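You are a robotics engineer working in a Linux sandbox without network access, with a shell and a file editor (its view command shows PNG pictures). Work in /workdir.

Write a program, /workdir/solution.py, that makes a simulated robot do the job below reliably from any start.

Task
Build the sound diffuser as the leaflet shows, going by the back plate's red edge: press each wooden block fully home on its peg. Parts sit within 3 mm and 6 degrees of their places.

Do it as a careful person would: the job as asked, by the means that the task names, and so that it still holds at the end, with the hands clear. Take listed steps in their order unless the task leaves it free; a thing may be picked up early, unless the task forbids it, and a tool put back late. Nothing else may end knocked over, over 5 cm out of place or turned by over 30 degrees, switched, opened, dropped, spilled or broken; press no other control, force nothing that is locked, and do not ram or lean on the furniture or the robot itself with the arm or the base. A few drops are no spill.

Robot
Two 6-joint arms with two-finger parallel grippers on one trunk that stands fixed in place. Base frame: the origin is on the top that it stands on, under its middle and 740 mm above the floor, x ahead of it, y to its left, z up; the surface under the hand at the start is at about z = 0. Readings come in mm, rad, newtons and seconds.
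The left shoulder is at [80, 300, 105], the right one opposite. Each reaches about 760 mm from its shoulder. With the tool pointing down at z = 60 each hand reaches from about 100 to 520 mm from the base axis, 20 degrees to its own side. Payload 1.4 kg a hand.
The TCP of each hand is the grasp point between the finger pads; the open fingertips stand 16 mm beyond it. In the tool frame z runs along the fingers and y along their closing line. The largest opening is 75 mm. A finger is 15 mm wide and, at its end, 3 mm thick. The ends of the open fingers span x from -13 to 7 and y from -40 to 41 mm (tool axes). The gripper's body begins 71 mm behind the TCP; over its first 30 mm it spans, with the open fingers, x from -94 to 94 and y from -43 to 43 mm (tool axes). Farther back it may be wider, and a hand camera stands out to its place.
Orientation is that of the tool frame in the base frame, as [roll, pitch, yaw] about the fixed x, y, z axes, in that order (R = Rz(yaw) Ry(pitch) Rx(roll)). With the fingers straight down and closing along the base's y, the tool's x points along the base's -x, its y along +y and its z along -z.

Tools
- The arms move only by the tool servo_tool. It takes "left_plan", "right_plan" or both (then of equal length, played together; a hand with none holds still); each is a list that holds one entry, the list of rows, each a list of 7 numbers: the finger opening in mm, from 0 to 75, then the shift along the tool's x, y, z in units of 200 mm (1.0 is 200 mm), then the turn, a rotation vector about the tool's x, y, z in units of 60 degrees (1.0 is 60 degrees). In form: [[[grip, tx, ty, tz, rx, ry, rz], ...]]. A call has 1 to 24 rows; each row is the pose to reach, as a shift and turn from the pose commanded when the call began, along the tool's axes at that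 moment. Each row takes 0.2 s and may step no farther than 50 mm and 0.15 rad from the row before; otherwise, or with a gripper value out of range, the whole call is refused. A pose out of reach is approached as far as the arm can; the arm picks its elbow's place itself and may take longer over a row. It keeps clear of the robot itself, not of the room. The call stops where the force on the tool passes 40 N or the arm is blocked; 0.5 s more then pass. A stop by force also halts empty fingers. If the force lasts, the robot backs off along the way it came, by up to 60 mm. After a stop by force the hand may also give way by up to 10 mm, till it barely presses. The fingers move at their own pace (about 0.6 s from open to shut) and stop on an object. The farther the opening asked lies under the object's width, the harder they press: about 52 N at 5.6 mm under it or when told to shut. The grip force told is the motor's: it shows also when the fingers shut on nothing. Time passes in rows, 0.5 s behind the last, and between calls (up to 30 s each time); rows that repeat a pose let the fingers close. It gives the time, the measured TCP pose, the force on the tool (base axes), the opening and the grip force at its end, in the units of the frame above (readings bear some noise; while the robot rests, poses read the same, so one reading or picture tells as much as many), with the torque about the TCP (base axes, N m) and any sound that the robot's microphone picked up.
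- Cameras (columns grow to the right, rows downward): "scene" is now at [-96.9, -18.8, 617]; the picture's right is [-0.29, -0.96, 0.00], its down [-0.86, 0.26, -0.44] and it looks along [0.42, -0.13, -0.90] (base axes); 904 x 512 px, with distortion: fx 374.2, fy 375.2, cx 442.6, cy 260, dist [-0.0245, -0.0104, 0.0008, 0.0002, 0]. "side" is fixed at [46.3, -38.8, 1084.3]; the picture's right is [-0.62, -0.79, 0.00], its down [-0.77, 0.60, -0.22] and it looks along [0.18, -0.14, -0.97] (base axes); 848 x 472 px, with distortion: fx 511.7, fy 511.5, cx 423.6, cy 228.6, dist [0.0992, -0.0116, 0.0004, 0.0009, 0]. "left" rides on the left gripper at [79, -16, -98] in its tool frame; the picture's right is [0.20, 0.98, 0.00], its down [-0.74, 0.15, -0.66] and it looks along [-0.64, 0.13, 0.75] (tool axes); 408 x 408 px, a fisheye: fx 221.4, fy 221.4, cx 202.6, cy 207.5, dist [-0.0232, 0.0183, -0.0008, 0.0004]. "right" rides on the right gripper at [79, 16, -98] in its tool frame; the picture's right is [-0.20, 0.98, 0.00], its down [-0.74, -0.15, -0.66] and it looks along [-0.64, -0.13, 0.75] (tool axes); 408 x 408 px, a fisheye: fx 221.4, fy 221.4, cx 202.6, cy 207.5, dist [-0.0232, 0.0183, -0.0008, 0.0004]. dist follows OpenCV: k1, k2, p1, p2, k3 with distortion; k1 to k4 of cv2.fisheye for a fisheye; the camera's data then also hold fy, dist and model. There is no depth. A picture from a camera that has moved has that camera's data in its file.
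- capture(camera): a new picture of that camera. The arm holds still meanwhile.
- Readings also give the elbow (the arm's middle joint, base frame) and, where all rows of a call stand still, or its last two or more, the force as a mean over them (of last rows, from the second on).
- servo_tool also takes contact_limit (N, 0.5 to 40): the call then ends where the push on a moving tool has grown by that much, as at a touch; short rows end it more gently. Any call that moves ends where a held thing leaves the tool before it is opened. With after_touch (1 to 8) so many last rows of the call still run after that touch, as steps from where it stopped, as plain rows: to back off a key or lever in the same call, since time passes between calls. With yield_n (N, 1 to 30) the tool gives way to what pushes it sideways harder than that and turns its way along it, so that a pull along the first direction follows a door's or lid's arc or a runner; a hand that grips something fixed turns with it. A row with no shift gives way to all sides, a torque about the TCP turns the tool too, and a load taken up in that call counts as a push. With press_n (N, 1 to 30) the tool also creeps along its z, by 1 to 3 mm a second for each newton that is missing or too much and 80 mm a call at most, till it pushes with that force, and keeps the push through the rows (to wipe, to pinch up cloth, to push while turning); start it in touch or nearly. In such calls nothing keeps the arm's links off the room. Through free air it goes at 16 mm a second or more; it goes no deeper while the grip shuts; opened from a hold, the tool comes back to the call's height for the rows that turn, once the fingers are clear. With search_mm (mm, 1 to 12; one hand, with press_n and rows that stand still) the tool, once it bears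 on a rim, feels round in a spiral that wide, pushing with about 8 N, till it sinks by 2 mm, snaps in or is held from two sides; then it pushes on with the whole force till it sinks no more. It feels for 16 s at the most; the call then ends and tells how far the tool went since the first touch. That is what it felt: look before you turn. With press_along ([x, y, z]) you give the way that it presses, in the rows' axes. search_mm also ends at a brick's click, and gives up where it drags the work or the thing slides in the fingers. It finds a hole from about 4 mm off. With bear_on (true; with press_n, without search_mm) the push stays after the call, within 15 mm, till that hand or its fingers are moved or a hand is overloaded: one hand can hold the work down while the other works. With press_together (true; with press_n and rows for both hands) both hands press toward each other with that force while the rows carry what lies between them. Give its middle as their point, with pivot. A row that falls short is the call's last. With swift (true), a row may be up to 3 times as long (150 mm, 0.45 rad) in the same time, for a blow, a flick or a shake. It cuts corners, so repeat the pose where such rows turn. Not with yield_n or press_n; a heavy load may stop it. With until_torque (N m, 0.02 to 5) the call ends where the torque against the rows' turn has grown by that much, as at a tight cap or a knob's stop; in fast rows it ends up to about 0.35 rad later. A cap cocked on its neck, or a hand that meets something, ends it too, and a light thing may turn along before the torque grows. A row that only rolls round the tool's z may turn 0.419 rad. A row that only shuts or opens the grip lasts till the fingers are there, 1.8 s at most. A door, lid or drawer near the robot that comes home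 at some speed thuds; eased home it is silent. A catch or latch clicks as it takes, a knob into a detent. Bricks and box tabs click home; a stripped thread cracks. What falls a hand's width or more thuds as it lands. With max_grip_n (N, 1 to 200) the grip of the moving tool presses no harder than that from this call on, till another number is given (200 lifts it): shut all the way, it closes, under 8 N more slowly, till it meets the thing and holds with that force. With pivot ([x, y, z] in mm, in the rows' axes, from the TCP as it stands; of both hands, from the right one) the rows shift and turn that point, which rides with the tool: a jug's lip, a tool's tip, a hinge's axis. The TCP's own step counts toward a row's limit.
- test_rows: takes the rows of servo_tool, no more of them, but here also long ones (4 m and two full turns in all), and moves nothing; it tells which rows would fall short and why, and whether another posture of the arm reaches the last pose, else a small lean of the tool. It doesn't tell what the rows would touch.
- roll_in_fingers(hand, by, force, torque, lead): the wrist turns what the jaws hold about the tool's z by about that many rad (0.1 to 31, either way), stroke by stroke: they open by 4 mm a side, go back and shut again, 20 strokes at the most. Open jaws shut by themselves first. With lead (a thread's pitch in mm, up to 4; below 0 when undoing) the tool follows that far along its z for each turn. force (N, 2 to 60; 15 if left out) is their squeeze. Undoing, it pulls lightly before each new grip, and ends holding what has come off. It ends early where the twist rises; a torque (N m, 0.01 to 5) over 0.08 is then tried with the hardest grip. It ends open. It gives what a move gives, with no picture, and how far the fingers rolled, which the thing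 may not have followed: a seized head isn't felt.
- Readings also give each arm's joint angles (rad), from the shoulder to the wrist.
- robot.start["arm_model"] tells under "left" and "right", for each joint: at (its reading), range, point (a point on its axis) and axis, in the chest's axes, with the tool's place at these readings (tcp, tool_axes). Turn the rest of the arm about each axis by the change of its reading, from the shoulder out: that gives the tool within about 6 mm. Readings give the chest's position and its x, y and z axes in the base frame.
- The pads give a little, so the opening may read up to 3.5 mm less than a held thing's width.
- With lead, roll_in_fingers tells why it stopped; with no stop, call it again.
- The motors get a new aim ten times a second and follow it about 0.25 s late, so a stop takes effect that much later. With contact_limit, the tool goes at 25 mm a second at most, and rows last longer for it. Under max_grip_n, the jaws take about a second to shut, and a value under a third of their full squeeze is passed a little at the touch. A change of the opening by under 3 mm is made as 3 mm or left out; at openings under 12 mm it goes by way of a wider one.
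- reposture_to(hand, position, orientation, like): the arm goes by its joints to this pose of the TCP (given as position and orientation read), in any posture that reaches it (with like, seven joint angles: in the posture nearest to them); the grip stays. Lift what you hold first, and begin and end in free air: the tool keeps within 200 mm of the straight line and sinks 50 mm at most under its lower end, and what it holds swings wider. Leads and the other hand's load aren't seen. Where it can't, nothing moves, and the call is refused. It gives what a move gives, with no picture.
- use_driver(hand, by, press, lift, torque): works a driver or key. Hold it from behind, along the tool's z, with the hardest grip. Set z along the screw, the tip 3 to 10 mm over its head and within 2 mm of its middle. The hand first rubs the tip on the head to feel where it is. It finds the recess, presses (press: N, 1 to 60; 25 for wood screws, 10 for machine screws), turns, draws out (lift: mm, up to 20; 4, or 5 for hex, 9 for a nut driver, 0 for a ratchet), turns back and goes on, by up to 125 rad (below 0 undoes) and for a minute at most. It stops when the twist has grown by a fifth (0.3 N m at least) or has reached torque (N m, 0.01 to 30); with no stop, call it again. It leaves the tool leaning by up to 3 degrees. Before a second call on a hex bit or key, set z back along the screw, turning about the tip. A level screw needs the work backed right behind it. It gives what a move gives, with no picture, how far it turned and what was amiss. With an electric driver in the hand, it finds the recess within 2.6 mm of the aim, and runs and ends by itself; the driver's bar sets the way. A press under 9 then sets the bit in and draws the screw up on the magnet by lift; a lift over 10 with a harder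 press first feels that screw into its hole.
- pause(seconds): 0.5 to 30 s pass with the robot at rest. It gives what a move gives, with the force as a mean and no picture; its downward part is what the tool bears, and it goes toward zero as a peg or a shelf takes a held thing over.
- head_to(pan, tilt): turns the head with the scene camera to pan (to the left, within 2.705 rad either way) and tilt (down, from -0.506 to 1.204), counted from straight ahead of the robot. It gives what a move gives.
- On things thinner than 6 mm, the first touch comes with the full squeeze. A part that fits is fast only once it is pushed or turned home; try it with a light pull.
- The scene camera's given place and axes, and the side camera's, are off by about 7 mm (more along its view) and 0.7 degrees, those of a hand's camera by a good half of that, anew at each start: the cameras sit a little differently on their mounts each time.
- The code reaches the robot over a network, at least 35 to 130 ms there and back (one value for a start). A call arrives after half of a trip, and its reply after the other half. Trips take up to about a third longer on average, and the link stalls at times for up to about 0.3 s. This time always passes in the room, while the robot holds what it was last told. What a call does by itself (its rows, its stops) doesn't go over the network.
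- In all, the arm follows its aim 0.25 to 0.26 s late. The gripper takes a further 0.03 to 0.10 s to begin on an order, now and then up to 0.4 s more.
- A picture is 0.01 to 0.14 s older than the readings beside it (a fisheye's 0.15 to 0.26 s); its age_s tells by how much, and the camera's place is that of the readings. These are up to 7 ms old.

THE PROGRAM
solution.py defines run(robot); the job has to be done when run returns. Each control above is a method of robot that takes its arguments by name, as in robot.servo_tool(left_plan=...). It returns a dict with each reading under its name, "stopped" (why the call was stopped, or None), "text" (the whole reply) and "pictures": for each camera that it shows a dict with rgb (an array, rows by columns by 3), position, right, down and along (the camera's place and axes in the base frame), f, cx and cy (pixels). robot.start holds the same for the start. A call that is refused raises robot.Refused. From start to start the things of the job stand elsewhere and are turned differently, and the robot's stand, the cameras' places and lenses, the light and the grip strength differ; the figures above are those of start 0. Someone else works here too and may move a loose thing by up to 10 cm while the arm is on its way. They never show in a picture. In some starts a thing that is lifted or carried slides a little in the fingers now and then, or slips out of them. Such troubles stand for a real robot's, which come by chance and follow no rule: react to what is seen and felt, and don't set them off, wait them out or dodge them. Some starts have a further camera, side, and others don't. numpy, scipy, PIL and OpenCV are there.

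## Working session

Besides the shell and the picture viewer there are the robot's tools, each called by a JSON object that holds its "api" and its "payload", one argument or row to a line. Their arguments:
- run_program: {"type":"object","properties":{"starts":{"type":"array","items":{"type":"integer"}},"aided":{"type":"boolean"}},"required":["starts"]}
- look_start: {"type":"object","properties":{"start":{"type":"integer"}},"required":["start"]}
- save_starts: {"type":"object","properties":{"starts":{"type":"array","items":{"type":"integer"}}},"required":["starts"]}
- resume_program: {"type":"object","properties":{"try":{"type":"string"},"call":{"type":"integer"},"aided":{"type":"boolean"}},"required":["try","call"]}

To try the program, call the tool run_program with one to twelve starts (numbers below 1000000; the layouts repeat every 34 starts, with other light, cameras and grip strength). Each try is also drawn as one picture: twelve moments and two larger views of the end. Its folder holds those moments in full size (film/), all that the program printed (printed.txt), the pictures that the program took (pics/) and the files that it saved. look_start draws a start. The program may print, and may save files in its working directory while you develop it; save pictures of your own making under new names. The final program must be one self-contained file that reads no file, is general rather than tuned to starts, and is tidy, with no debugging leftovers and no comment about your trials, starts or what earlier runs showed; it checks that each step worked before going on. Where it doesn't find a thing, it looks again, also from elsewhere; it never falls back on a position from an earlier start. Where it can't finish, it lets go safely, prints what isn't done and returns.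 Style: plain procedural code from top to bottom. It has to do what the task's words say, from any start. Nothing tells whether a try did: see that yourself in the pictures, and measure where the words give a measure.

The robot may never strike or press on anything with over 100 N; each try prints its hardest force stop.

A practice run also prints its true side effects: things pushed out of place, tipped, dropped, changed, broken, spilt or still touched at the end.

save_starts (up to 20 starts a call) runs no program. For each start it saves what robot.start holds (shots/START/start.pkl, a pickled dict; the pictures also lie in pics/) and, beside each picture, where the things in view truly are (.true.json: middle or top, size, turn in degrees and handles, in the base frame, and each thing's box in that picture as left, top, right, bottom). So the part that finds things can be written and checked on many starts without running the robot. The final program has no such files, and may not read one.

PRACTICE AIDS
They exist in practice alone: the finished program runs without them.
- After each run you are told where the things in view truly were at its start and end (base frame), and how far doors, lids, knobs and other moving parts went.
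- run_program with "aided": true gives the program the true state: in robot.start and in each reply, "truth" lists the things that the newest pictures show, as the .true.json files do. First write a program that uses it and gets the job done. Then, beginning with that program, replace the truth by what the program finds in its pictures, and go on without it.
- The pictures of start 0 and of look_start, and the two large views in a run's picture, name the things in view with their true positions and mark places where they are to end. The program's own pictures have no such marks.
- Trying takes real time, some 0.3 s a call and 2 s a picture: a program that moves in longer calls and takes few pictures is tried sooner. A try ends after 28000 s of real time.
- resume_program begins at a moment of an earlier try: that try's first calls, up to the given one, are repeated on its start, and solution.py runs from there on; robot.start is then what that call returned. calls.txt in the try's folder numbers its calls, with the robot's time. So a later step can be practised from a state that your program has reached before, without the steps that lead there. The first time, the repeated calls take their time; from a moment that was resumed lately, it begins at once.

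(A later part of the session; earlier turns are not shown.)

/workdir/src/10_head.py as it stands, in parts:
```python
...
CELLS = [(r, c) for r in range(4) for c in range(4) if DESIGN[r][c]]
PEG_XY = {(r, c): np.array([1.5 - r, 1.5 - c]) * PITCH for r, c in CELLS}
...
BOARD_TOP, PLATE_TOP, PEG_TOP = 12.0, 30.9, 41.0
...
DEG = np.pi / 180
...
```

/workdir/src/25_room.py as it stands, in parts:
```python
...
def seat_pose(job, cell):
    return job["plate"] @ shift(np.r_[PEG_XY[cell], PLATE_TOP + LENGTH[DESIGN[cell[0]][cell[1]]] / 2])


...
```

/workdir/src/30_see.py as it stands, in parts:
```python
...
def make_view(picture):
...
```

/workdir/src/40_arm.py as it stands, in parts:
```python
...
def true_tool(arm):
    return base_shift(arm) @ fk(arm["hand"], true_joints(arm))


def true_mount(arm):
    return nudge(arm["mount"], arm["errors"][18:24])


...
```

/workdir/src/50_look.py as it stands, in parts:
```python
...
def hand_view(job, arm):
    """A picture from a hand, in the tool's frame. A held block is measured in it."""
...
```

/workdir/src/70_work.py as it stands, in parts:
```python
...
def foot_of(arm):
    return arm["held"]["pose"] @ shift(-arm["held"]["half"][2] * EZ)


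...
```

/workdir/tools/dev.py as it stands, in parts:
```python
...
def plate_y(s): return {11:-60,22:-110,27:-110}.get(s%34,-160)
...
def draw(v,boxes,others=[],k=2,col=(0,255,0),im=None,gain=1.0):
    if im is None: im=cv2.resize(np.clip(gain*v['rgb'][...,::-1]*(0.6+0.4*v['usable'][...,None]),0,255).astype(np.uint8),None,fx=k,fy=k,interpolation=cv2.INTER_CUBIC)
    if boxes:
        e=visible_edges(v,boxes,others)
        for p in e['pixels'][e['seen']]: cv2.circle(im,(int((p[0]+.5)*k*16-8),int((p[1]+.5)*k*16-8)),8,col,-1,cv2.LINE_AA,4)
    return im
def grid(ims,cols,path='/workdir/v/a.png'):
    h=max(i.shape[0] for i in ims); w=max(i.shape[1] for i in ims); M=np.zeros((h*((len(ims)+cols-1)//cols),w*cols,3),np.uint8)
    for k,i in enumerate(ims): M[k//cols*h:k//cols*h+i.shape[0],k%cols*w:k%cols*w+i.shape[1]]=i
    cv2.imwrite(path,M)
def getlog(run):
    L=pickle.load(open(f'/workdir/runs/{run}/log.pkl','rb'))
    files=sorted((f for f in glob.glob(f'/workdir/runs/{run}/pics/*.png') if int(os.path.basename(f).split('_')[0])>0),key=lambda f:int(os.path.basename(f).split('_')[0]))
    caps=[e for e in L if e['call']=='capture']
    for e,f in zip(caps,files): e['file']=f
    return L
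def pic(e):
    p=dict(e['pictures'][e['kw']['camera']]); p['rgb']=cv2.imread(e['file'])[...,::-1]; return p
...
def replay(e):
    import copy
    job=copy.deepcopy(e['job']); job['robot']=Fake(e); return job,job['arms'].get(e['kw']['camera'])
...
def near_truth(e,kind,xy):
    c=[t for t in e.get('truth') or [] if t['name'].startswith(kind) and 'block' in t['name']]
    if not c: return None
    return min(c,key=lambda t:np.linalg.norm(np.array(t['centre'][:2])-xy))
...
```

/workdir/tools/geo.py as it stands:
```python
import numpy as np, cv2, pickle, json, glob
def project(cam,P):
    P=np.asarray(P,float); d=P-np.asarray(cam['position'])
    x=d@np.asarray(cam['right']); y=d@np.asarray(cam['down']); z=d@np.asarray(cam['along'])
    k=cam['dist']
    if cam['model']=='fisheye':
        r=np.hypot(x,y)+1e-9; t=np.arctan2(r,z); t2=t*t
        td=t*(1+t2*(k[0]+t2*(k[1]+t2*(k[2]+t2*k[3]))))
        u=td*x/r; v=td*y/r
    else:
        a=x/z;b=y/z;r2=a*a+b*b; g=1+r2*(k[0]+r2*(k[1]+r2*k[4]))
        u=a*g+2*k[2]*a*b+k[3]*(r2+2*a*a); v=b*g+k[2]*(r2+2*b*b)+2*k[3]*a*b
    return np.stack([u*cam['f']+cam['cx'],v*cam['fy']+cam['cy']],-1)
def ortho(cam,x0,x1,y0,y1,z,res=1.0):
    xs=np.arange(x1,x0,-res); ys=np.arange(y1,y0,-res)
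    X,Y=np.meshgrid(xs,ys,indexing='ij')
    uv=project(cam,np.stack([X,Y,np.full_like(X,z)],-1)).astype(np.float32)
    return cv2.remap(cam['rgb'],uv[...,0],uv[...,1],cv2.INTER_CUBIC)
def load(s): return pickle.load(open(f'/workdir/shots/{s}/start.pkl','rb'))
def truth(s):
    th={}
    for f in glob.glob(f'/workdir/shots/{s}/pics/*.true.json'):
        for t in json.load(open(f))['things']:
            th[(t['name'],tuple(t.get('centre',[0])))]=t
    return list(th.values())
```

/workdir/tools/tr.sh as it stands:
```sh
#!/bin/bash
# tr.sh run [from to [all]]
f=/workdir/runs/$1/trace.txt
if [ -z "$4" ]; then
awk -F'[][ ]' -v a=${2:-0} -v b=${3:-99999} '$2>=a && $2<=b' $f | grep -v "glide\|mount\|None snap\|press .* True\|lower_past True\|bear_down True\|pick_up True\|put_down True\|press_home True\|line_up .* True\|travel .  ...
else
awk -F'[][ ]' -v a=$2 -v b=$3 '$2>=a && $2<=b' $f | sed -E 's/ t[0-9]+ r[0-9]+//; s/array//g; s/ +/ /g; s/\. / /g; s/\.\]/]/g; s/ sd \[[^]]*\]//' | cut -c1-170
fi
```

```bash
cd /workdir; cat > tools/pegs.py <<'E'
import sys; sys.path.insert(0,'tools')
from dev import *
np.set_printoptions(precision=1,linewidth=220)
# for each peg entry: truth offsets before and after the descent
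for run in sys.argv[1:]:
    L=getlog(run); print('==',run)
    for i,e in enumerate(L):
        st=e.get('stack',[])
        if e['call']=='servo_tool' and st[:4]==['play','follow','glide','lower_past']:
            job=L[i+1]['job']; h='right' if 'right_plan' in e['kw'] else 'left'; arm=job['arms'][h]
            held=true_tool(arm)@arm['held']['pose']
            zf=held[2,3]-arm['held']['half'][2]-PLATE_TOP
            if zf>16: continue
            cell=min(CELLS,key=lambda c:np.linalg.norm(seat_pose(job,c)[:2,3]-held[:2,3]))
            seat=seat_pose(job,cell)
            a0=e['job']['arms'][h]; f0=(true_tool(a0)@foot_of(a0))[:3,3]-seat[:3,3]; f1=(true_tool(arm)@foot_of(arm))[:3,3]-seat[:3,3]
            t0=near_truth(L[i-1],arm['held']['kind'],held[:2,3]); t1=near_truth(e,arm['held']['kind'],held[:2,3])
            fin=near_truth(L[-1],arm['held']['kind'],held[:2,3])
            y0=plate_y(int(run.split('start')[1])); pg=np.array([295.5+PEG_XY[cell][0],y0-0.5+PEG_XY[cell][1]])
            d=lambda t: (np.array(t['centre'])-np.r_[pg,seat[2,3]],round((t['yaw']+45)%90-45),round(t['tilt'])) if t else None
            print(i,cell,arm['held']['kind'][:2],'STALL' if zf>6 else '     ','z %.1f'%zf,'est',f0[:2],f1[:2],'true',d(t0),d(t1),'F',arm['force'].round())
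E
OMP_NUM_THREADS=1 python3 tools/pegs.py 013_start25 013_start1 | sed 's/array//g'
```

```text
== 013_start25
32 (0, 0) be       z 4.1 est [0.1 0.3] [-0.7  0.5] true (([ 0. ,  0. , 14.6]), 0, 0) (([0. , 0. , 0.6]), 0, 2) F [-0.  2.  5.]
56 (1, 3) be       z 3.1 est [-0.4  0. ] [-1.2 -0. ] true (([ 0. ,  0. , 12.6]), 1, 4) (([0. , 0. , 1.6]), 1, 3) F [-1. -1.  6.]
82 (2, 1) be STALL z 9.9 est [-0.2  0.1] [-0.9  1.2] true (([ 1. ,  0. , 14.6]), 0, 1) (([1. , 2. , 8.6]), 0, 1) F [-1. -1. 10.]
86 (2, 1) be STALL z 8.5 est [-0.8  0.9] [-2.3  0.4] true (([ 1. ,  1. , 16.6]), 0, 1) (([1. , 1. , 7.6]), 0, 2) F [ 0.  0. 12.]
90 (2, 1) be STALL z 11.4 est [ 0.7 -0.3] [1.8 0.1] true (([ 2. ,  0. , 16.6]), 0, 1) (([4. , 1. , 9.6]), 1, 1) F [ 0.  0. 14.]
102 (2, 1) be STALL z 11.4 est [ 0.5 -0.9] [2.3 0.6] true (([ 2. , -1. , 15.6]), 0, 1) (([3. , 1. , 9.6]), 1, 1) F [-1.  1. 15.]
146 (2, 1) be       z 2.1 est [ 0.3 -0.5] [-1.4  0.4] true (([ 1. ,  0. , 12.6]), 0, 1) (([0. , 1. , 0.6]), 0, 1) F [ 1. -0.  7.]
168 (3, 2) be STALL z 15.8 est [-1.6 -0.4] [-0.3 -0.1] true (([-1. ,  0. , 28.6]), 1, 1) (([ 0. ,  1. , 15.6]), 0, 1) F [-1.  1.  1.]
171 (3, 2) be       z 1.8 est [0.3 0.3] [ 0.1 -0.2] true (([ 1. ,  1. , 14.6]), 0, 1) (([0. , 1. , 0.6]), 0, 1) F [1. 1. 6.]
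194 (1, 2) or STALL z 15.3 est [-0.1  1.2] [0.7 1.6] true (([ 0. ,  1. , 28.1]), 0, 0) (([ 1. ,  2. , 15.1]), 0, 1) F [ 4. -0.  0.]
207 (1, 2) or       z 1.8 est [-1.  -0.2] [-0.5 -0.8] true (([-1. ,  1. , 14.1]), 0, 1) (([0. , 1. , 1.1]), 0, 1) F [-1.  1.  4.]
234 (2, 3) or STALL z 15.5 est [-2.   0.1] [-1.3 -0.3] true (([-1. ,  0. , 30.1]), 1, 1) (([-1. ,  0. , 16.1]), 1, 1) F [3. 2. 2.]
239 (2, 3) or       z 0.9 est [0.5 0.2] [ 0.7 -0.1] true (([ 1. ,  0. , 14.1]), 0, 1) (([0. , 0. , 1.1]), 1, 1) F [ 2. -1.  4.]
287 (3, 0) or STALL z 14.2 est [-0.4  0.8] [ 0.4 -0.5] true (([-1. ,  1. , 30.1]), 1, 0) (([ 0. ,  1. , 13.1]), 0, 1) F [ 1. -1.  2.]
290 (3, 0) or       z 1.7 est [-0.   0.2] [ 0.6 -0. ] true (([ 0. ,  1. , 14.1]), 0, 0) (([0. , 1. , 1.1]), 0, 1) F [2. 4. 2.]
317 (0, 1) te STALL z 15.3 est [-0.7 -0.7] [-0.8 -0.8] true (([-2. ,  0. , 29.6]), 1, 0) (([-2. ,  0. , 14.6]), 0, 1) F [-0.  1.  3.]
324 (0, 1) te STALL z 8.8 est [-1.  -0.3] [2.  0.4] true (([-1. ,  0. , 13.6]), 0, 1) (([0. , 1. , 8.6]), 0, 1) F [1. 2. 5.]
330 (0, 1) te       z 0.6 est [0.9 0.4] [ 0.9 -0.1] true (([ 0. ,  1. , 16.6]), 0, 1) (([-1. ,  1. ,  0.6]), 0, 0) F [4. 2. 2.]
357 (0, 3) te STALL z 14.7 est [1.8 1. ] [0.5 0.3] true (([ 0. ,  2. , 30.6]), 0, 1) (([-1. ,  1. , 14.6]), 0, 1) F [0. 0. 2.]
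362 (0, 3) te STALL z 7.7 est [-0.9  0.2] [0.3 0.1] true (([ 0. ,  0. , 14.6]), 0, 1) (([0. , 0. , 7.6]), 0, 1) F [ 3. -0.  5.]
372 (0, 3) te       z 0.4 est [-0.8 -0.1] [ 1.5 -0.2] true (([-2. ,  0. , 16.6]), 0, 1) (([0. , 0. , 0.6]), 0, 1) F [ 2. -0.  5.]
427 (2, 0) te STALL z 14.9 est [-0.3  1.3] [-1.3  1.6] true (([-2. ,  2. , 28.6]), 0, 1) (([-2. ,  2. , 15.6]), 0, 1) F [ 0. -0.  2.]
430 (2, 0) te       z 2.9 est [ 0.5 -0.1] [ 1.5 -0.7] true (([-1. ,  0. , 15.6]), 0, 1) (([0. , 0. , 3.6]), 0, 1) F [2. 3. 0.]
485 (3, 3) te STALL z 15.4 est [-0.5 -1.3] [-0.5 -1.8] true (([ 0. , -1. , 27.6]), 1, 1) (([ 0. , -2. , 14.6]), 0, 1) F [2. 2. 2.]
490 (3, 3) te       z 1.8 est [-0.4 -0.3] [-0.1  0.3] true (([ 0. ,  0. , 11.6]), 0, 1) (([0. , 0. , 0.6]), 0, 1) F [ 2. -0.  3.]
527 (0, 2) br STALL z 9.3 est [ 0.3 -0.3] [0.4 1.2] true (([ 1. , -1. , 15.1]), 0, 0) (([1. , 1. , 8.1]), 0, 0) F [-1.  1.  9.]
535 (0, 2) br STALL z 11.8 est [ 1.  -0.6] [4.3 2.6] true (([ 2. , -1. , 16.1]), 0, 0) (([ 4. ,  1. , 10.1]), 0, 1) F [1. 2. 6.]
541 (0, 2) br       z 1.6 est [0.8 0.5] [0.1 0.3] true (([ 2. ,  0. , 16.1]), 0, 0) (([0. , 0. , 1.1]), 0, 1) F [3. 2. 3.]
573 (1, 0) br STALL z 8.8 est [-0.5  0.5] [0.2 0.9] true (([-1. ,  0. , 14.1]), 0, 1) (([-1. , -1. ,  8.1]), 0, 2) F [2. 3. 6.]
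587 (1, 0) br       z 1.5 est [-1.  -0.5] [0.7 0.4] true (([-3. , -1. , 15.1]), 0, 0) (([0. , 0. , 0.1]), 1, 0) F [-0.  1.  3.]
643 (2, 2) br STALL z 15.1 est [ 1.8 -1.3] [ 0.3 -2.7] true (([ 3. , -2. , 28.1]), 1, 1) (([ 2. , -3. , 14.1]), 0, 1) F [ 2. -0.  1.]
656 (2, 2) br       z 1.5 est [ 0.  -0.6] [-0.6  0.3] true (([ 1. , -1. , 14.1]), 0, 0) (([0. , 0. , 1.1]), 0, 0) F [3. 2. 4.]
737 (3, 1) br STALL z 14.8 est [-1.4  1. ] [-1.4  1.7] true (([ 0. , -1. , 28.1]), 0, 1) (([-1. ,  0. , 13.1]), 0, 0) F [2. 1. 2.]
740 (3, 1) br STALL z 10.1 est [-0.7  0.7] [1.  0.9] true (([ 0. ,  0. , 14.1]), 1, 1) (([ 2. , -1. ,  8.1]), 1, 2) F [-3.  1.  9.]
748 (3, 1) br       z 3.1 est [0.2 0.5] [-0.1  1.3] true (([ 2. ,  0. , 15.1]), 0, 2) (([ 1. , -1. ,  1.1]), 0, 2) F [-0. -0.  3.]
== 013_start1
48 (0, 0) be STALL z 13.1 est [0.5 0.6] [2.  2.2] true (([ 1. ,  1. , 11.6]), 0, 1) (([ 3. ,  2. , 10.6]), 0, 1) F [ 2.  2. 10.]
54 (0, 0) be       z 2.3 est [0.9 0.7] [-1.4  0.9] true (([ 2. ,  1. , 19.6]), 0, 0) (([0. , 0. , 0.6]), 0, 1) F [1. 0. 6.]
79 (1, 3) be       z 2.0 est [ 0.1 -0.2] [-0.7  0. ] true (([ 0. ,  1. , 12.6]), 1, 0) (([0. , 1. , 0.6]), 1, 1) F [1. 0. 4.]
102 (2, 1) be       z 2.7 est [ 0.7 -0.2] [-0.9 -0.4] true (([ 1. ,  0. , 11.6]), 0, 2) (([0. , 0. , 1.6]), 0, 1) F [3. 2. 2.]
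125 (3, 2) be STALL z 15.2 est [ 0.5 -1.2] [-0.5 -0.2] true (([ 0. ,  0. , 29.6]), 0, 0) (([ 0. ,  0. , 14.6]), 0, 0) F [ 1. -0.  1.]
128 (3, 2) be       z 1.6 est [ 0.9 -0.6] [-0.4  0.4] true (([ 1. ,  0. , 14.6]), 0, 0) (([0. , 1. , 0.6]), 0, 1) F [-0.  0.  5.]
151 (1, 2) or STALL z 15.0 est [1.6 1.1] [0.1 0.6] true (([ 1. ,  1. , 29.1]), 0, 0) (([ 0. ,  2. , 15.1]), 0, 0) F [3. 2. 0.]
165 (1, 2) or       z 2.3 est [-0.8 -0.5] [0.5 2.2] true (([-1. , -1. , 13.1]), 0, 2) (([0. , 1. , 1.1]), 0, 2) F [0. 0. 4.]
191 (2, 3) or STALL z 14.8 est [-1.4 -1.1] [-1.  -0.6] true (([-2. , -1. , 30.1]), 0, 0) (([-1. , -1. , 14.1]), 0, 0) F [-0. -0.  2.]
196 (2, 3) or       z 1.2 est [ 0.5 -0.2] [-0.2  0.3] true (([-1. ,  0. , 13.1]), 0, 1) (([-1. ,  0. ,  1.1]), 1, 1) F [-0.  2.  2.]
218 (3, 0) or STALL z 14.0 est [-0.1  1.3] [ 0.7 -1.1] true (([ 0. ,  2. , 28.1]), 0, 1) (([ 0. ,  0. , 13.1]), -1, 0) F [3. 3. 1.]
221 (3, 0) or       z 1.3 est [-0.6 -0.3] [-1.  -0.5] true (([-1. ,  0. , 13.1]), 0, 0) (([-1. ,  1. ,  0.1]), 0, 0) F [-1.  2.  4.]
279 (0, 1) te STALL z 15.9 est [ 1.2 -1.9] [-0.5 -1.8] true (([ 1. , -2. , 29.6]), 0, 0) (([ 0. , -2. , 14.6]), 0, 0) F [0. 2. 0.]
286 (0, 1) te       z 1.5 est [ 0.  -0.4] [-0.8  0.9] true (([ 0. , -1. , 11.6]), 0, 1) (([0. , 0. , 0.6]), 0, 0) F [-1. -1.  2.]
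357 (0, 3) te STALL z 14.9 est [ 0.6 -1.2] [0.5 0. ] true (([ 0. , -1. , 28.6]), 0, 1) (([ 0. ,  0. , 14.6]), 0, 0) F [4. 2. 1.]
368 (0, 3) te       z 0.9 est [ 0.2 -1. ] [ 0.7 -0.2] true (([-2. , -1. , 14.6]), 0, 0) (([-1. ,  0. ,  0.6]), -1, 1) F [ 1. -2.  3.]
442 (2, 0) te STALL z 15.6 est [-1.5  1.6] [2.7 1.3] true (([ 0. ,  1. , 30.6]), 0, 0) (([ 4. ,  1. , 14.6]), 0, 0) F [-1.  1.  2.]
445 (2, 0) te       z 3.2 est [-0.4  0.2] [-2.1  0.6] true (([ 1. ,  0. , 13.6]), 0, 0) (([0. , 0. , 1.6]), 0, 0) F [2. 2. 1.]
513 (3, 3) te STALL z 15.3 est [ 0.7 -1.4] [ 0.5 -2.1] true (([ 0. , -1. , 29.6]), 1, 0) (([ 1. , -2. , 14.6]), 0, 0) F [ 3. -1.  2.]
516 (3, 3) te       z 1.1 est [ 0.5 -0.5] [-0.  -0.2] true (([ 0. ,  0. , 11.6]), 0, 1) (([-1. ,  0. ,  0.6]), 0, 1) F [2. 2. 3.]
555 (0, 2) br STALL z 14.0 est [0.8 1.1] [-0.5  0.8] true (([ 4. ,  0. , 29.1]), 0, 1) (([ 3. ,  0. , 13.1]), 0, 1) F [3. 2. 2.]
569 (0, 2) br STALL z 11.9 est [-1.8  0.7] [2.5 0.8] true (([ 1. , -1. , 13.1]), 0, 1) (([ 5. , -1. , 10.1]), 0, 2) F [-3.  1. 10.]
584 (0, 2) br       z 1.7 est [-2.3 -0.2] [-1.2 -0.2] true (([-2. ,  0. , 14.1]), 0, 0) (([-1. , -1. ,  1.1]), -1, 1) F [2. 1. 3.]
638 (1, 0) br STALL z 14.2 est [-0.  -0.2] [-2.5  0.6] true (([-2. ,  0. , 30.1]), 0, 1) (([-3. ,  0. , 14.1]), 0, 1) F [0. 1. 1.]
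641 (1, 0) br STALL z 7.5 est [0.8 0.5] [ 2.  -0.2] true (([-1. ,  0. , 14.1]), 0, 1) (([0. , 0. , 7.1]), 0, 1) F [-1.  4.  9.]
656 (1, 0) br STALL z 8.8 est [-1.7  0.7] [0.3 1.5] true (([-2. ,  0. , 13.1]), 0, 1) (([0. , 0. , 8.1]), 0, 1) F [2. 2. 7.]
664 (1, 0) br STALL z 8.4 est [-0.4 -0.2] [-0.2  0.2] true (([-1. ,  0. , 16.1]), 0, 0) (([-1. ,  0. ,  8.1]), 0, 2) F [1. 1. 7.]
672 (1, 0) br       z 1.3 est [ 0.  -0.1] [-1.  -0.2] true (([-1. ,  0. , 15.1]), -1, 0) (([-1. ,  0. ,  1.1]), 0, 1) F [2. 2. 3.]
759 (2, 2) br STALL z 15.1 est [ 1.4 -1.1] [ 0.6 -0.6] true (([ 1. , -1. , 27.1]), 0, 0) (([ 1. , -1. , 14.1]), 1, 1) F [2. 1. 2.]
773 (2, 2) br STALL z 8.0 est [-16.3   0.1] [-16.3   0.3] true (([-1. ,  0. ,  5.1]), 0, 0) (([-2. , -1. ,  0.1]), 0, 2) F [-2.  3. 10.]
788 (2, 2) br       z 5.3 est [-7.4 -2.3] [-5.3 -0.3] true (([ 2. , -2. , 10.1]), 0, 1) (([ 1. , -1. ,  0.1]), 0, 2) F [-2.  3. 11.]
874 (3, 1) br STALL z 15.0 est [-2.  2.] [-1.4  1.1] true (([-1. ,  1. , 25.1]), 0, 1) (([ 1. ,  0. , 13.1]), 0, 1) F [-1.  3.  1.]
877 (3, 1) br STALL z 9.6 est [0.3 0.2] [-0.6  1.4] true (([ 2. , -1. , 13.1]), 0, 1) (([ 1. , -1. ,  8.1]), 0, 2) F [-3. -1.  9.]
885 (3, 1) br       z 2.2 est [ 0.7 -0.2] [-1.   0.3] true (([ 2. , -1. , 13.1]), 0, 1) (([ 1. , -1. ,  1.1]), 0, 1) F [-1.  2.  5.]
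```

```bash
cd /workdir; ls . exp tools; grep -l "search_mm" -r --include=*.py . ; grep -l "search" runs/*/calls.txt; grep -n "search_mm\|press_n" -r --include=*.py . | head
```

```text
.:
exp
pics
runs
shots
solution.py
src
src_v1
start0
tools
v

exp:
base.py
base2.py
e1.py
e2.py
e3.py
e4.py
e5.py
e6.py
kin.py
short.py
spy.py
trace.py
vcore.py

tools:
againtest.py
build.sh
cal1.py
cal2.py
col.py
dev.py
dyn.py
ed.py
evalseat.py
findtest.py
fine.py
free.py
geo.py
heldtest.py
hys.py
leaf.pkl
leaf.py
mont.py
moved.py
odd.sh
own.py
pegs.py
plansum.py
plantest.py
showviews.py
sock.py
stall.py
tr.sh
why.py
./runs/007_start0/solution.py
./exp/e4.py
./runs/006_start0/solution.py:717:                r=robot.servo_tool(right_plan=[[[0,0,0,0,0,0,0]]*8],press_n=n,press_along=(arm['aim'][:3,:3].T@-EZ).tolist()); take_readings(job,r); show(arm,'press %d'%n)
./runs/007_start0/solution.py:724:                    r=robot.servo_tool(right_plan=[[[0,0,0,0,0,0,0]]*4],press_n=15,search_mm=5,press_along=(arm['aim'][:3,:3].T@-EZ).tolist()); take_readings(job,r); show(arm,'search'); extra(r); where('s')
./exp/e4.py:41:                    r=robot.servo_tool(right_plan=[[[0,0,0,0,0,0,0]]*4],press_n=15,search_mm=5,press_along=(arm['aim'][:3,:3].T@-EZ).tolist()); take_readings(job,r); show(arm,'search'); extra(r); where('s')
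./exp/e3.py:34:                r=robot.servo_tool(right_plan=[[[0,0,0,0,0,0,0]]*8],press_n=n,press_along=(arm['aim'][:3,:3].T@-EZ).tolist()); take_readings(job,r); show(arm,'press %d'%n)
```

```bash
cd /workdir; tools/tr.sh 013_start1 755 792 all
```

```text
[755] glide True off [ 0.5 -1.7 -1.2 -0 0 -0.5] push [-0.2 -0.7 0.6 -1 0.1 -0.4] F [2 3 2]
[756] look r miss [ 0.1 0.3 0.3 -0.1 0.1 0.1] sup 0.75/1 held [20.9 0.5 41.1] 0.84
[758] look r miss [-0.2 -0 -0.1 -0 -0 0 ] sup 0.77/1 held [20.8 0.4 41.2] 0.85
[758] line_up 30 True [-0.4 0.1 1.7 -0.2 0.2 0 ]
[759] glide True off [-0.5 0.8 -0 -0.2 -0 0.2] push [ 0.3 -0.8 0.7 -1.1 -0.7 0.3] F [2 1 2]
[759] lower_past True
[760] glide True off [ 0.7 -0.8 -0.4 -0.2 0 0.2] push [ 0.4 -0.9 0.7 -1.1 -0.8 0.8] F [3 1 3]
[761] look r miss [ 0.4 0.4 -0.2 -0.1 -0.1 -0.1] sup 0.73/1 held [20 0.4 39.7] 0.74
[763] look r miss [ 0.3 -0.1 0.1 -0.1 0.1 -0.1] sup 0.75/1 held [17.2 0.4 33.6] 0.73
[765] look r miss [-0.2 -0.3 -0 -0.1 0 0.1] sup 0.74/1 held [17.6 0.4 33.8] 0.70
[767] look r miss [ 0.5 0.2 -0.2 -0 -0.1 0.1] sup 0.74/1 held [15.8 0.4 32.5] 0.67
[769] look r miss [-0.2 0.1 0.7 0.2 0.2 -0.1] sup 0.74/1 held [22.2 0.1 29.6] 0.63
[771] look r miss [ 0.3 -0.1 -0.3 -0 -0.3 -0.4] sup 0.79/1 held [21.4 -0.6 36 ] 0.58
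[772] line_up 15 True [16.3 -0.1 1.4 0 -3.2 -0.6]
[773] glide True off [-13.6 -0.9 7.5 0.8 1.7 0.5] push [-0.8 0.5 1.3 -4.9 -2.9 -0.7] F [-2 3 10]
[774] glide True off [ 1 -0.3 -3.5 -0 0.2 -0 ] push [-0.6 0.3 -1.7 1.8 -2.1 -0.5] F [-3 1 -4]
[774] RETRY
[775] glide True off [-9.9 -2.2 1.8 -0.2 2.2 0.2] push [-0.6 0.6 -1.1 -3.8 -2.4 -0.6] F [-6 -1 -1]
[776] look r miss [-0.2 -0.3 -0.2 -0.1 -0 0.1] sup 0.77/1 held [17.4 -0.2 40 ] 0.63
[778] look r miss [-0 0.3 0.1 0.1 0 -0 ] sup 0.77/1 held [17.4 -0.2 40 ] 0.64
[780] look r miss [ 0 0.2 -0.1 0.1 -0 0.1] sup 0.77/1 held [17.5 -0.2 39.9] 0.64
[782] look r miss [-0.1 0.1 0.1 0 0 0 ] sup 0.78/1 held [17.6 -0.2 39.8] 0.64
[784] look r miss [-0.1 0 -0 0 -0 0 ] sup 0.77/1 held [17.6 -0.3 39.8] 0.64
[786] look r miss [-0.2 0.1 0.1 0 -0 0 ] sup 0.77/1 held [17.6 -0.2 39.8] 0.64
[787] line_up 15 True [ 7.4 2.3 0.3 0.2 -1.2 -0.2]
[788] glide True off [-4.4 -0.9 5 0.4 0.5 0.2] push [-0.5 0.9 1.6 -3.1 -2.1 0.5] F [-2 3 11]
[788] lower_past True
[789] ! servo_tool ['press_with', 'bear_down', 'press_home', 'carry_out'] None snap
[790] press 30 True F [-2 3 24]
[791] press 5 True F [-2 2 10]
[791] bear_down True
```

```bash
cd /workdir; cat > /tmp/a.py <<'E'
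import sys; sys.path.insert(0,'tools')
from dev import *
np.set_printoptions(precision=1)
L=getlog('013_start1')
ims=[]
for i in range(744,790):
    e=L[i]
    t=near_truth(e,'brown',np.array([273,-183]))
    job=L[i+1]['job']; arm=job['arms']['right']
    if arm['held'] is None: continue
    H=true_tool(arm)@arm['held']['pose']
    print(i,e['call'],e['stack'][1:3],'est',H[:3,3],H[:3,2]*57,'true',t and (t['centre'],t['yaw'],t['tilt']),'held',arm['held']['pose'][:3,3],'%.0f'%(np.arctan2(arm['held']['pose'][0,2],-arm['held']['pose'][2,2])/DEG),'w %.1f'%arm['width'],'F',arm['force'].round())
    if e['call']=='capture' and i in (756,761,763,767,771,776):
        j,a=replay(e); v=hand_view(j,a)
        v=make_view(pic(e)); v['pose']=true_mount(a)
        ims.append(draw(v,[arm['held']],k=1.3))
grid(ims,3)
E
OMP_NUM_THREADS=1 python3 /tmp/a.py
```

```text
744 capture ['look', 'line_up'] est [ 281.9 -181.1  158.6] [ 0.2 -0.1 57. ] true ([271.0, -179.0, 158.0], 91.0, 0) held [20.8  0.3 41.1] -31 w 41.6 F [1. 1. 3.]
745 servo_tool ['follow', 'line_up'] est [ 283.  -184.8  158.9] [-0.   0.5 57. ] true ([273.0, -183.0, 158.0], 91.0, 1) held [20.8  0.3 41.1] -31 w 41.6 F [0. 1. 1.]
746 capture ['look', 'line_up'] est [ 284.  -184.8  159.1] [-0.3  0.5 57. ] true ([274.0, -183.0, 158.0], 91.0, 1) held [20.7  0.3 41. ] -30 w 41.6 F [0. 1. 1.]
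747 servo_tool ['follow', 'glide'] est [ 282.9 -183.8  145.3] [ 0.1 -0.  57. ] true ([273.0, -182.0, 144.0], 91.0, 0) held [20.7  0.3 41. ] -30 w 41.6 F [1. 3. 2.]
748 servo_tool ['follow', 'glide'] est [ 283.2 -184.2  136.5] [-0.1  0.3 57. ] true ([273.0, -183.0, 135.0], 91.0, 1) held [20.7  0.3 41. ] -30 w 41.6 F [3. 1. 1.]
749 capture ['look', 'line_up'] est [ 283.9 -184.2  136.1] [-0.4  0.2 57. ] true ([273.0, -183.0, 135.0], 91.0, 1) held [20.8  0.3 41.1] -30 w 41.6 F [3. 1. 1.]
750 servo_tool ['follow', 'line_up'] est [ 280.1 -181.8  135.3] [ 0.4 -0.4 57. ] true ([270.0, -180.0, 134.0], 91.0, 1) held [20.8  0.3 41.1] -30 w 41.6 F [2. 1. 1.]
751 capture ['look', 'line_up'] est [ 280.  -181.6  135.9] [ 0.3 -0.4 57. ] true ([270.0, -180.0, 134.0], 91.0, 1) held [20.7  0.5 40.3] -30 w 41.6 F [2. 1. 1.]
752 servo_tool ['follow', 'line_up'] est [ 280.9 -183.4  135.9] [-0.1  0.  57. ] true ([272.0, -183.0, 134.0], 90.0, 0) held [20.7  0.5 40.3] -30 w 41.6 F [1. 3. 2.]
753 capture ['look', 'line_up'] est [ 282.3 -184.1  135.4] [-0. -0. 57.] true ([272.0, -183.0, 134.0], 90.0, 0) held [20.6  0.3 41.1] -30 w 41.6 F [1. 3. 2.]
754 servo_tool ['follow', 'glide'] est [ 282.1 -182.5  121.4] [ 0.2 -0.3 57. ] true ([272.0, -181.0, 120.0], 91.0, 0) held [20.6  0.3 41.1] -30 w 41.6 F [2. 1. 2.]
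755 servo_tool ['follow', 'glide'] est [ 285.  -187.4  109.7] [ 0.  0. 57.] true ([275.0, -186.0, 109.0], 90.0, 0) held [20.6  0.3 41.1] -30 w 41.6 F [2. 3. 2.]
756 capture ['look', 'line_up'] est [ 285.2 -186.9  109.5] [-0.6  0.  57. ] true ([275.0, -186.0, 109.0], 90.0, 0) held [20.9  0.5 41.1] -30 w 41.6 F [2. 3. 2.]
757 servo_tool ['follow', 'line_up'] est [ 283.9 -185.7  109.1] [-0.3 -0.2 57. ] true ([274.0, -185.0, 108.0], 90.0, 0) held [20.9  0.5 41.1] -30 w 41.6 F [2. 0. 2.]
758 capture ['look', 'line_up'] est [ 284.8 -185.8  109.2] [-0.2 -0.2 57. ] true ([274.0, -184.0, 108.0], 90.0, 0) held [20.8  0.4 41.2] -30 w 41.6 F [2. 0. 2.]
759 servo_tool ['follow', 'glide'] est [ 284.1 -184.9   95.9] [-0.   0.2 57. ] true ([274.0, -184.0, 95.0], 91.0, 1) held [20.8  0.4 41.2] -30 w 41.6 F [2. 1. 2.]
760 servo_tool ['follow', 'glide'] est [ 284.2 -185.4   95.6] [ 0.   0.2 57. ] true ([274.0, -184.0, 95.0], 91.0, 1) held [20.8  0.4 41.2] -30 w 41.6 F [3. 1. 3.]
761 capture ['look', 'line_up'] est [ 285.1 -185.7   97.3] [-1.1  0.1 57. ] true ([274.0, -184.0, 95.0], 91.0, 1) held [20.   0.4 39.7] -29 w 41.6 F [3. 1. 3.]
762 servo_tool ['follow', 'line_up'] est [ 282.4 -184.8   96.9] [-0.8 -0.1 57. ] true ([272.0, -184.0, 94.0], 90.0, 1) held [20.   0.4 39.7] -29 w 41.6 F [2. 0. 0.]
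763 capture ['look', 'line_up'] est [ 282.3 -185.2  103.4] [ 1.2  0.1 57. ] true ([272.0, -184.0, 94.0], 90.0, 1) held [17.2  0.4 33.6] -31 w 41.6 F [2. 0. 0.]
764 servo_tool ['follow', 'line_up'] est [ 283.2 -184.9  103.6] [ 1. -0. 57.] true ([274.0, -184.0, 95.0], 90.0, 0) held [17.2  0.4 33.6] -31 w 41.6 F [2. 2. 1.]
765 capture ['look', 'line_up'] est [ 283.6 -185.1  103.4] [ 3.2  0.1 56.9] true ([274.0, -184.0, 95.0], 90.0, 0) held [17.6  0.4 33.8] -33 w 41.6 F [2. 2. 1.]
766 servo_tool ['follow', 'line_up'] est [ 279.8 -186.1   98.2] [ 0.3 -0.1 57. ] true ([271.0, -185.0, 90.0], 91.0, 2) held [17.6  0.4 33.8] -33 w 41.6 F [1. 1. 4.]
767 capture ['look', 'line_up'] est [ 281.9 -185.9  100.5] [-4.1 -0.2 56.9] true ([271.0, -185.0, 90.0], 91.0, 2) held [15.8  0.4 32.5] -29 w 41.6 F [1. 1. 4.]
768 servo_tool ['follow', 'line_up'] est [ 284.6 -184.5   94.5] [-0.   0.1 57. ] true ([273.0, -183.0, 84.0], 90.0, 2) held [15.8  0.4 32.5] -29 w 41.6 F [-2. -0. -4.]
769 capture ['look', 'line_up'] est [ 277.8 -184.6   94.2] [-14.4  -0.5  55.2] true ([273.0, -183.0, 84.0], 90.0, 2) held [22.2  0.1 29.6] -14 w 41.6 F [-2. -0. -4.]
770 servo_tool ['follow', 'line_up'] est [ 270.9 -184.6  100.9] [ 2.5 -2.1 56.9] true ([276.0, -184.0, 86.0], 89.0, 4) held [22.2  0.1 29.6] -14 w 41.2 F [-8.  0. -3.]
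771 capture ['look', 'line_up'] est [ 274.3 -185.4   94.9] [ 7.4 -0.9 56.5] true ([276.0, -184.0, 86.0], 89.0, 4) held [21.4 -0.6 36. ] -19 w 41.2 F [-8.  0. -3.]
772 servo_tool ['follow', 'line_up'] est [ 270.  -184.4   94.5] [ 3.2  0.1 56.9] true ([272.0, -183.0, 86.0], 90.0, 0) held [21.4 -0.6 36. ] -19 w 41.2 F [2. 1. 2.]
773 servo_tool ['follow', 'glide'] est [ 268.7 -184.9   88.7] [ 1.7 -0.8 57. ] true ([271.0, -184.0, 81.0], 90.0, 2) held [21.4 -0.6 36. ] -19 w 41.2 F [-2.  3. 10.]
774 servo_tool ['follow', 'glide'] est [ 269.5 -185.2   95.3] [ 1.8 -0.7 57. ] true ([272.0, -184.0, 88.0], 90.0, 1) held [21.4 -0.6 36. ] -19 w 41.2 F [-3.  1. -4.]
775 servo_tool ['follow', 'glide'] est [ 272.  -186.9   98.1] [ 2.2  0.2 57. ] true ([274.0, -186.0, 91.0], 90.0, 1) held [21.4 -0.6 36. ] -19 w 41.2 F [-6. -1. -1.]
776 capture ['look', 'line_up'] est [ 277.3 -186.9   95.4] [ 0.9  0.2 57. ] true ([274.0, -186.0, 91.0], 90.0, 1) held [17.4 -0.2 40. ] -18 w 41.2 F [-6. -1. -1.]
777 servo_tool ['follow', 'line_up'] est [ 277.1 -187.    95.5] [ 1.   0.3 57. ] true ([274.0, -186.0, 91.0], 90.0, 1) held [17.4 -0.2 40. ] -18 w 41.2 F [-5. -1. -2.]
778 capture ['look', 'line_up'] est [ 277.4 -187.    95.4] [ 1.   0.2 57. ] true ([274.0, -186.0, 91.0], 90.0, 1) held [17.4 -0.2 40. ] -18 w 41.2 F [-5. -1. -2.]
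779 servo_tool ['follow', 'line_up'] est [ 277.1 -186.9   95.6] [ 1.1  0.3 57. ] true ([274.0, -186.0, 91.0], 90.0, 1) held [17.4 -0.2 40. ] -18 w 41.2 F [-5. -1. -2.]
780 capture ['look', 'line_up'] est [ 277.4 -187.    95.5] [ 1.1  0.2 57. ] true ([274.0, -186.0, 91.0], 89.0, 1) held [17.5 -0.2 39.9] -18 w 41.2 F [-5. -1. -2.]
781 servo_tool ['follow', 'line_up'] est [ 277.2 -186.7   95.7] [ 1.2  0.3 57. ] true ([274.0, -186.0, 91.0], 89.0, 1) held [17.5 -0.2 39.9] -18 w 41.2 F [-4. -1. -1.]
782 capture ['look', 'line_up'] est [ 277.3 -186.9   95.6] [ 1.1  0.2 57. ] true ([274.0, -186.0, 91.0], 89.0, 1) held [17.6 -0.2 39.8] -18 w 41.2 F [-4. -1. -1.]
783 servo_tool ['follow', 'line_up'] est [ 277.1 -186.7   95.8] [ 1.2  0.1 57. ] true ([275.0, -186.0, 91.0], 89.0, 1) held [17.6 -0.2 39.8] -18 w 41.2 F [-6.  0. -2.]
784 capture ['look', 'line_up'] est [ 277.3 -186.9   95.6] [ 1.   0.2 57. ] true ([275.0, -186.0, 91.0], 89.0, 1) held [17.6 -0.3 39.8] -18 w 41.2 F [-6.  0. -2.]
785 servo_tool ['follow', 'line_up'] est [ 277.2 -186.6   95.7] [ 1.   0.3 57. ] true ([275.0, -186.0, 91.0], 89.0, 1) held [17.6 -0.3 39.8] -18 w 41.2 F [-5. -0. -2.]
786 capture ['look', 'line_up'] est [ 277.4 -186.9   95.6] [ 1.2  0.2 57. ] true ([275.0, -186.0, 91.0], 90.0, 1) held [17.6 -0.2 39.8] -18 w 41.2 F [-5. -0. -2.]
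787 servo_tool ['follow', 'line_up'] est [ 277.1 -186.6   95.7] [ 1.2  0.2 57. ] true ([275.0, -185.0, 91.0], 90.0, 1) held [17.6 -0.2 39.8] -18 w 41.2 F [-5.  0. -2.]
788 servo_tool ['follow', 'glide'] est [ 278.7 -185.1   86.1] [ 0.5 -0.4 57. ] true ([274.0, -184.0, 81.0], 90.0, 2) held [17.6 -0.2 39.8] -18 w 41.2 F [-2.  3. 11.]
789 test_rows ['press_with', 'bear_down'] est [ 278.7 -185.1   86.1] [ 0.5 -0.4 57. ] true ([274.0, -184.0, 81.0], 90.0, 2) held [17.6 -0.2 39.8] -18 w 41.2 F [-2.  3. 11.]
```

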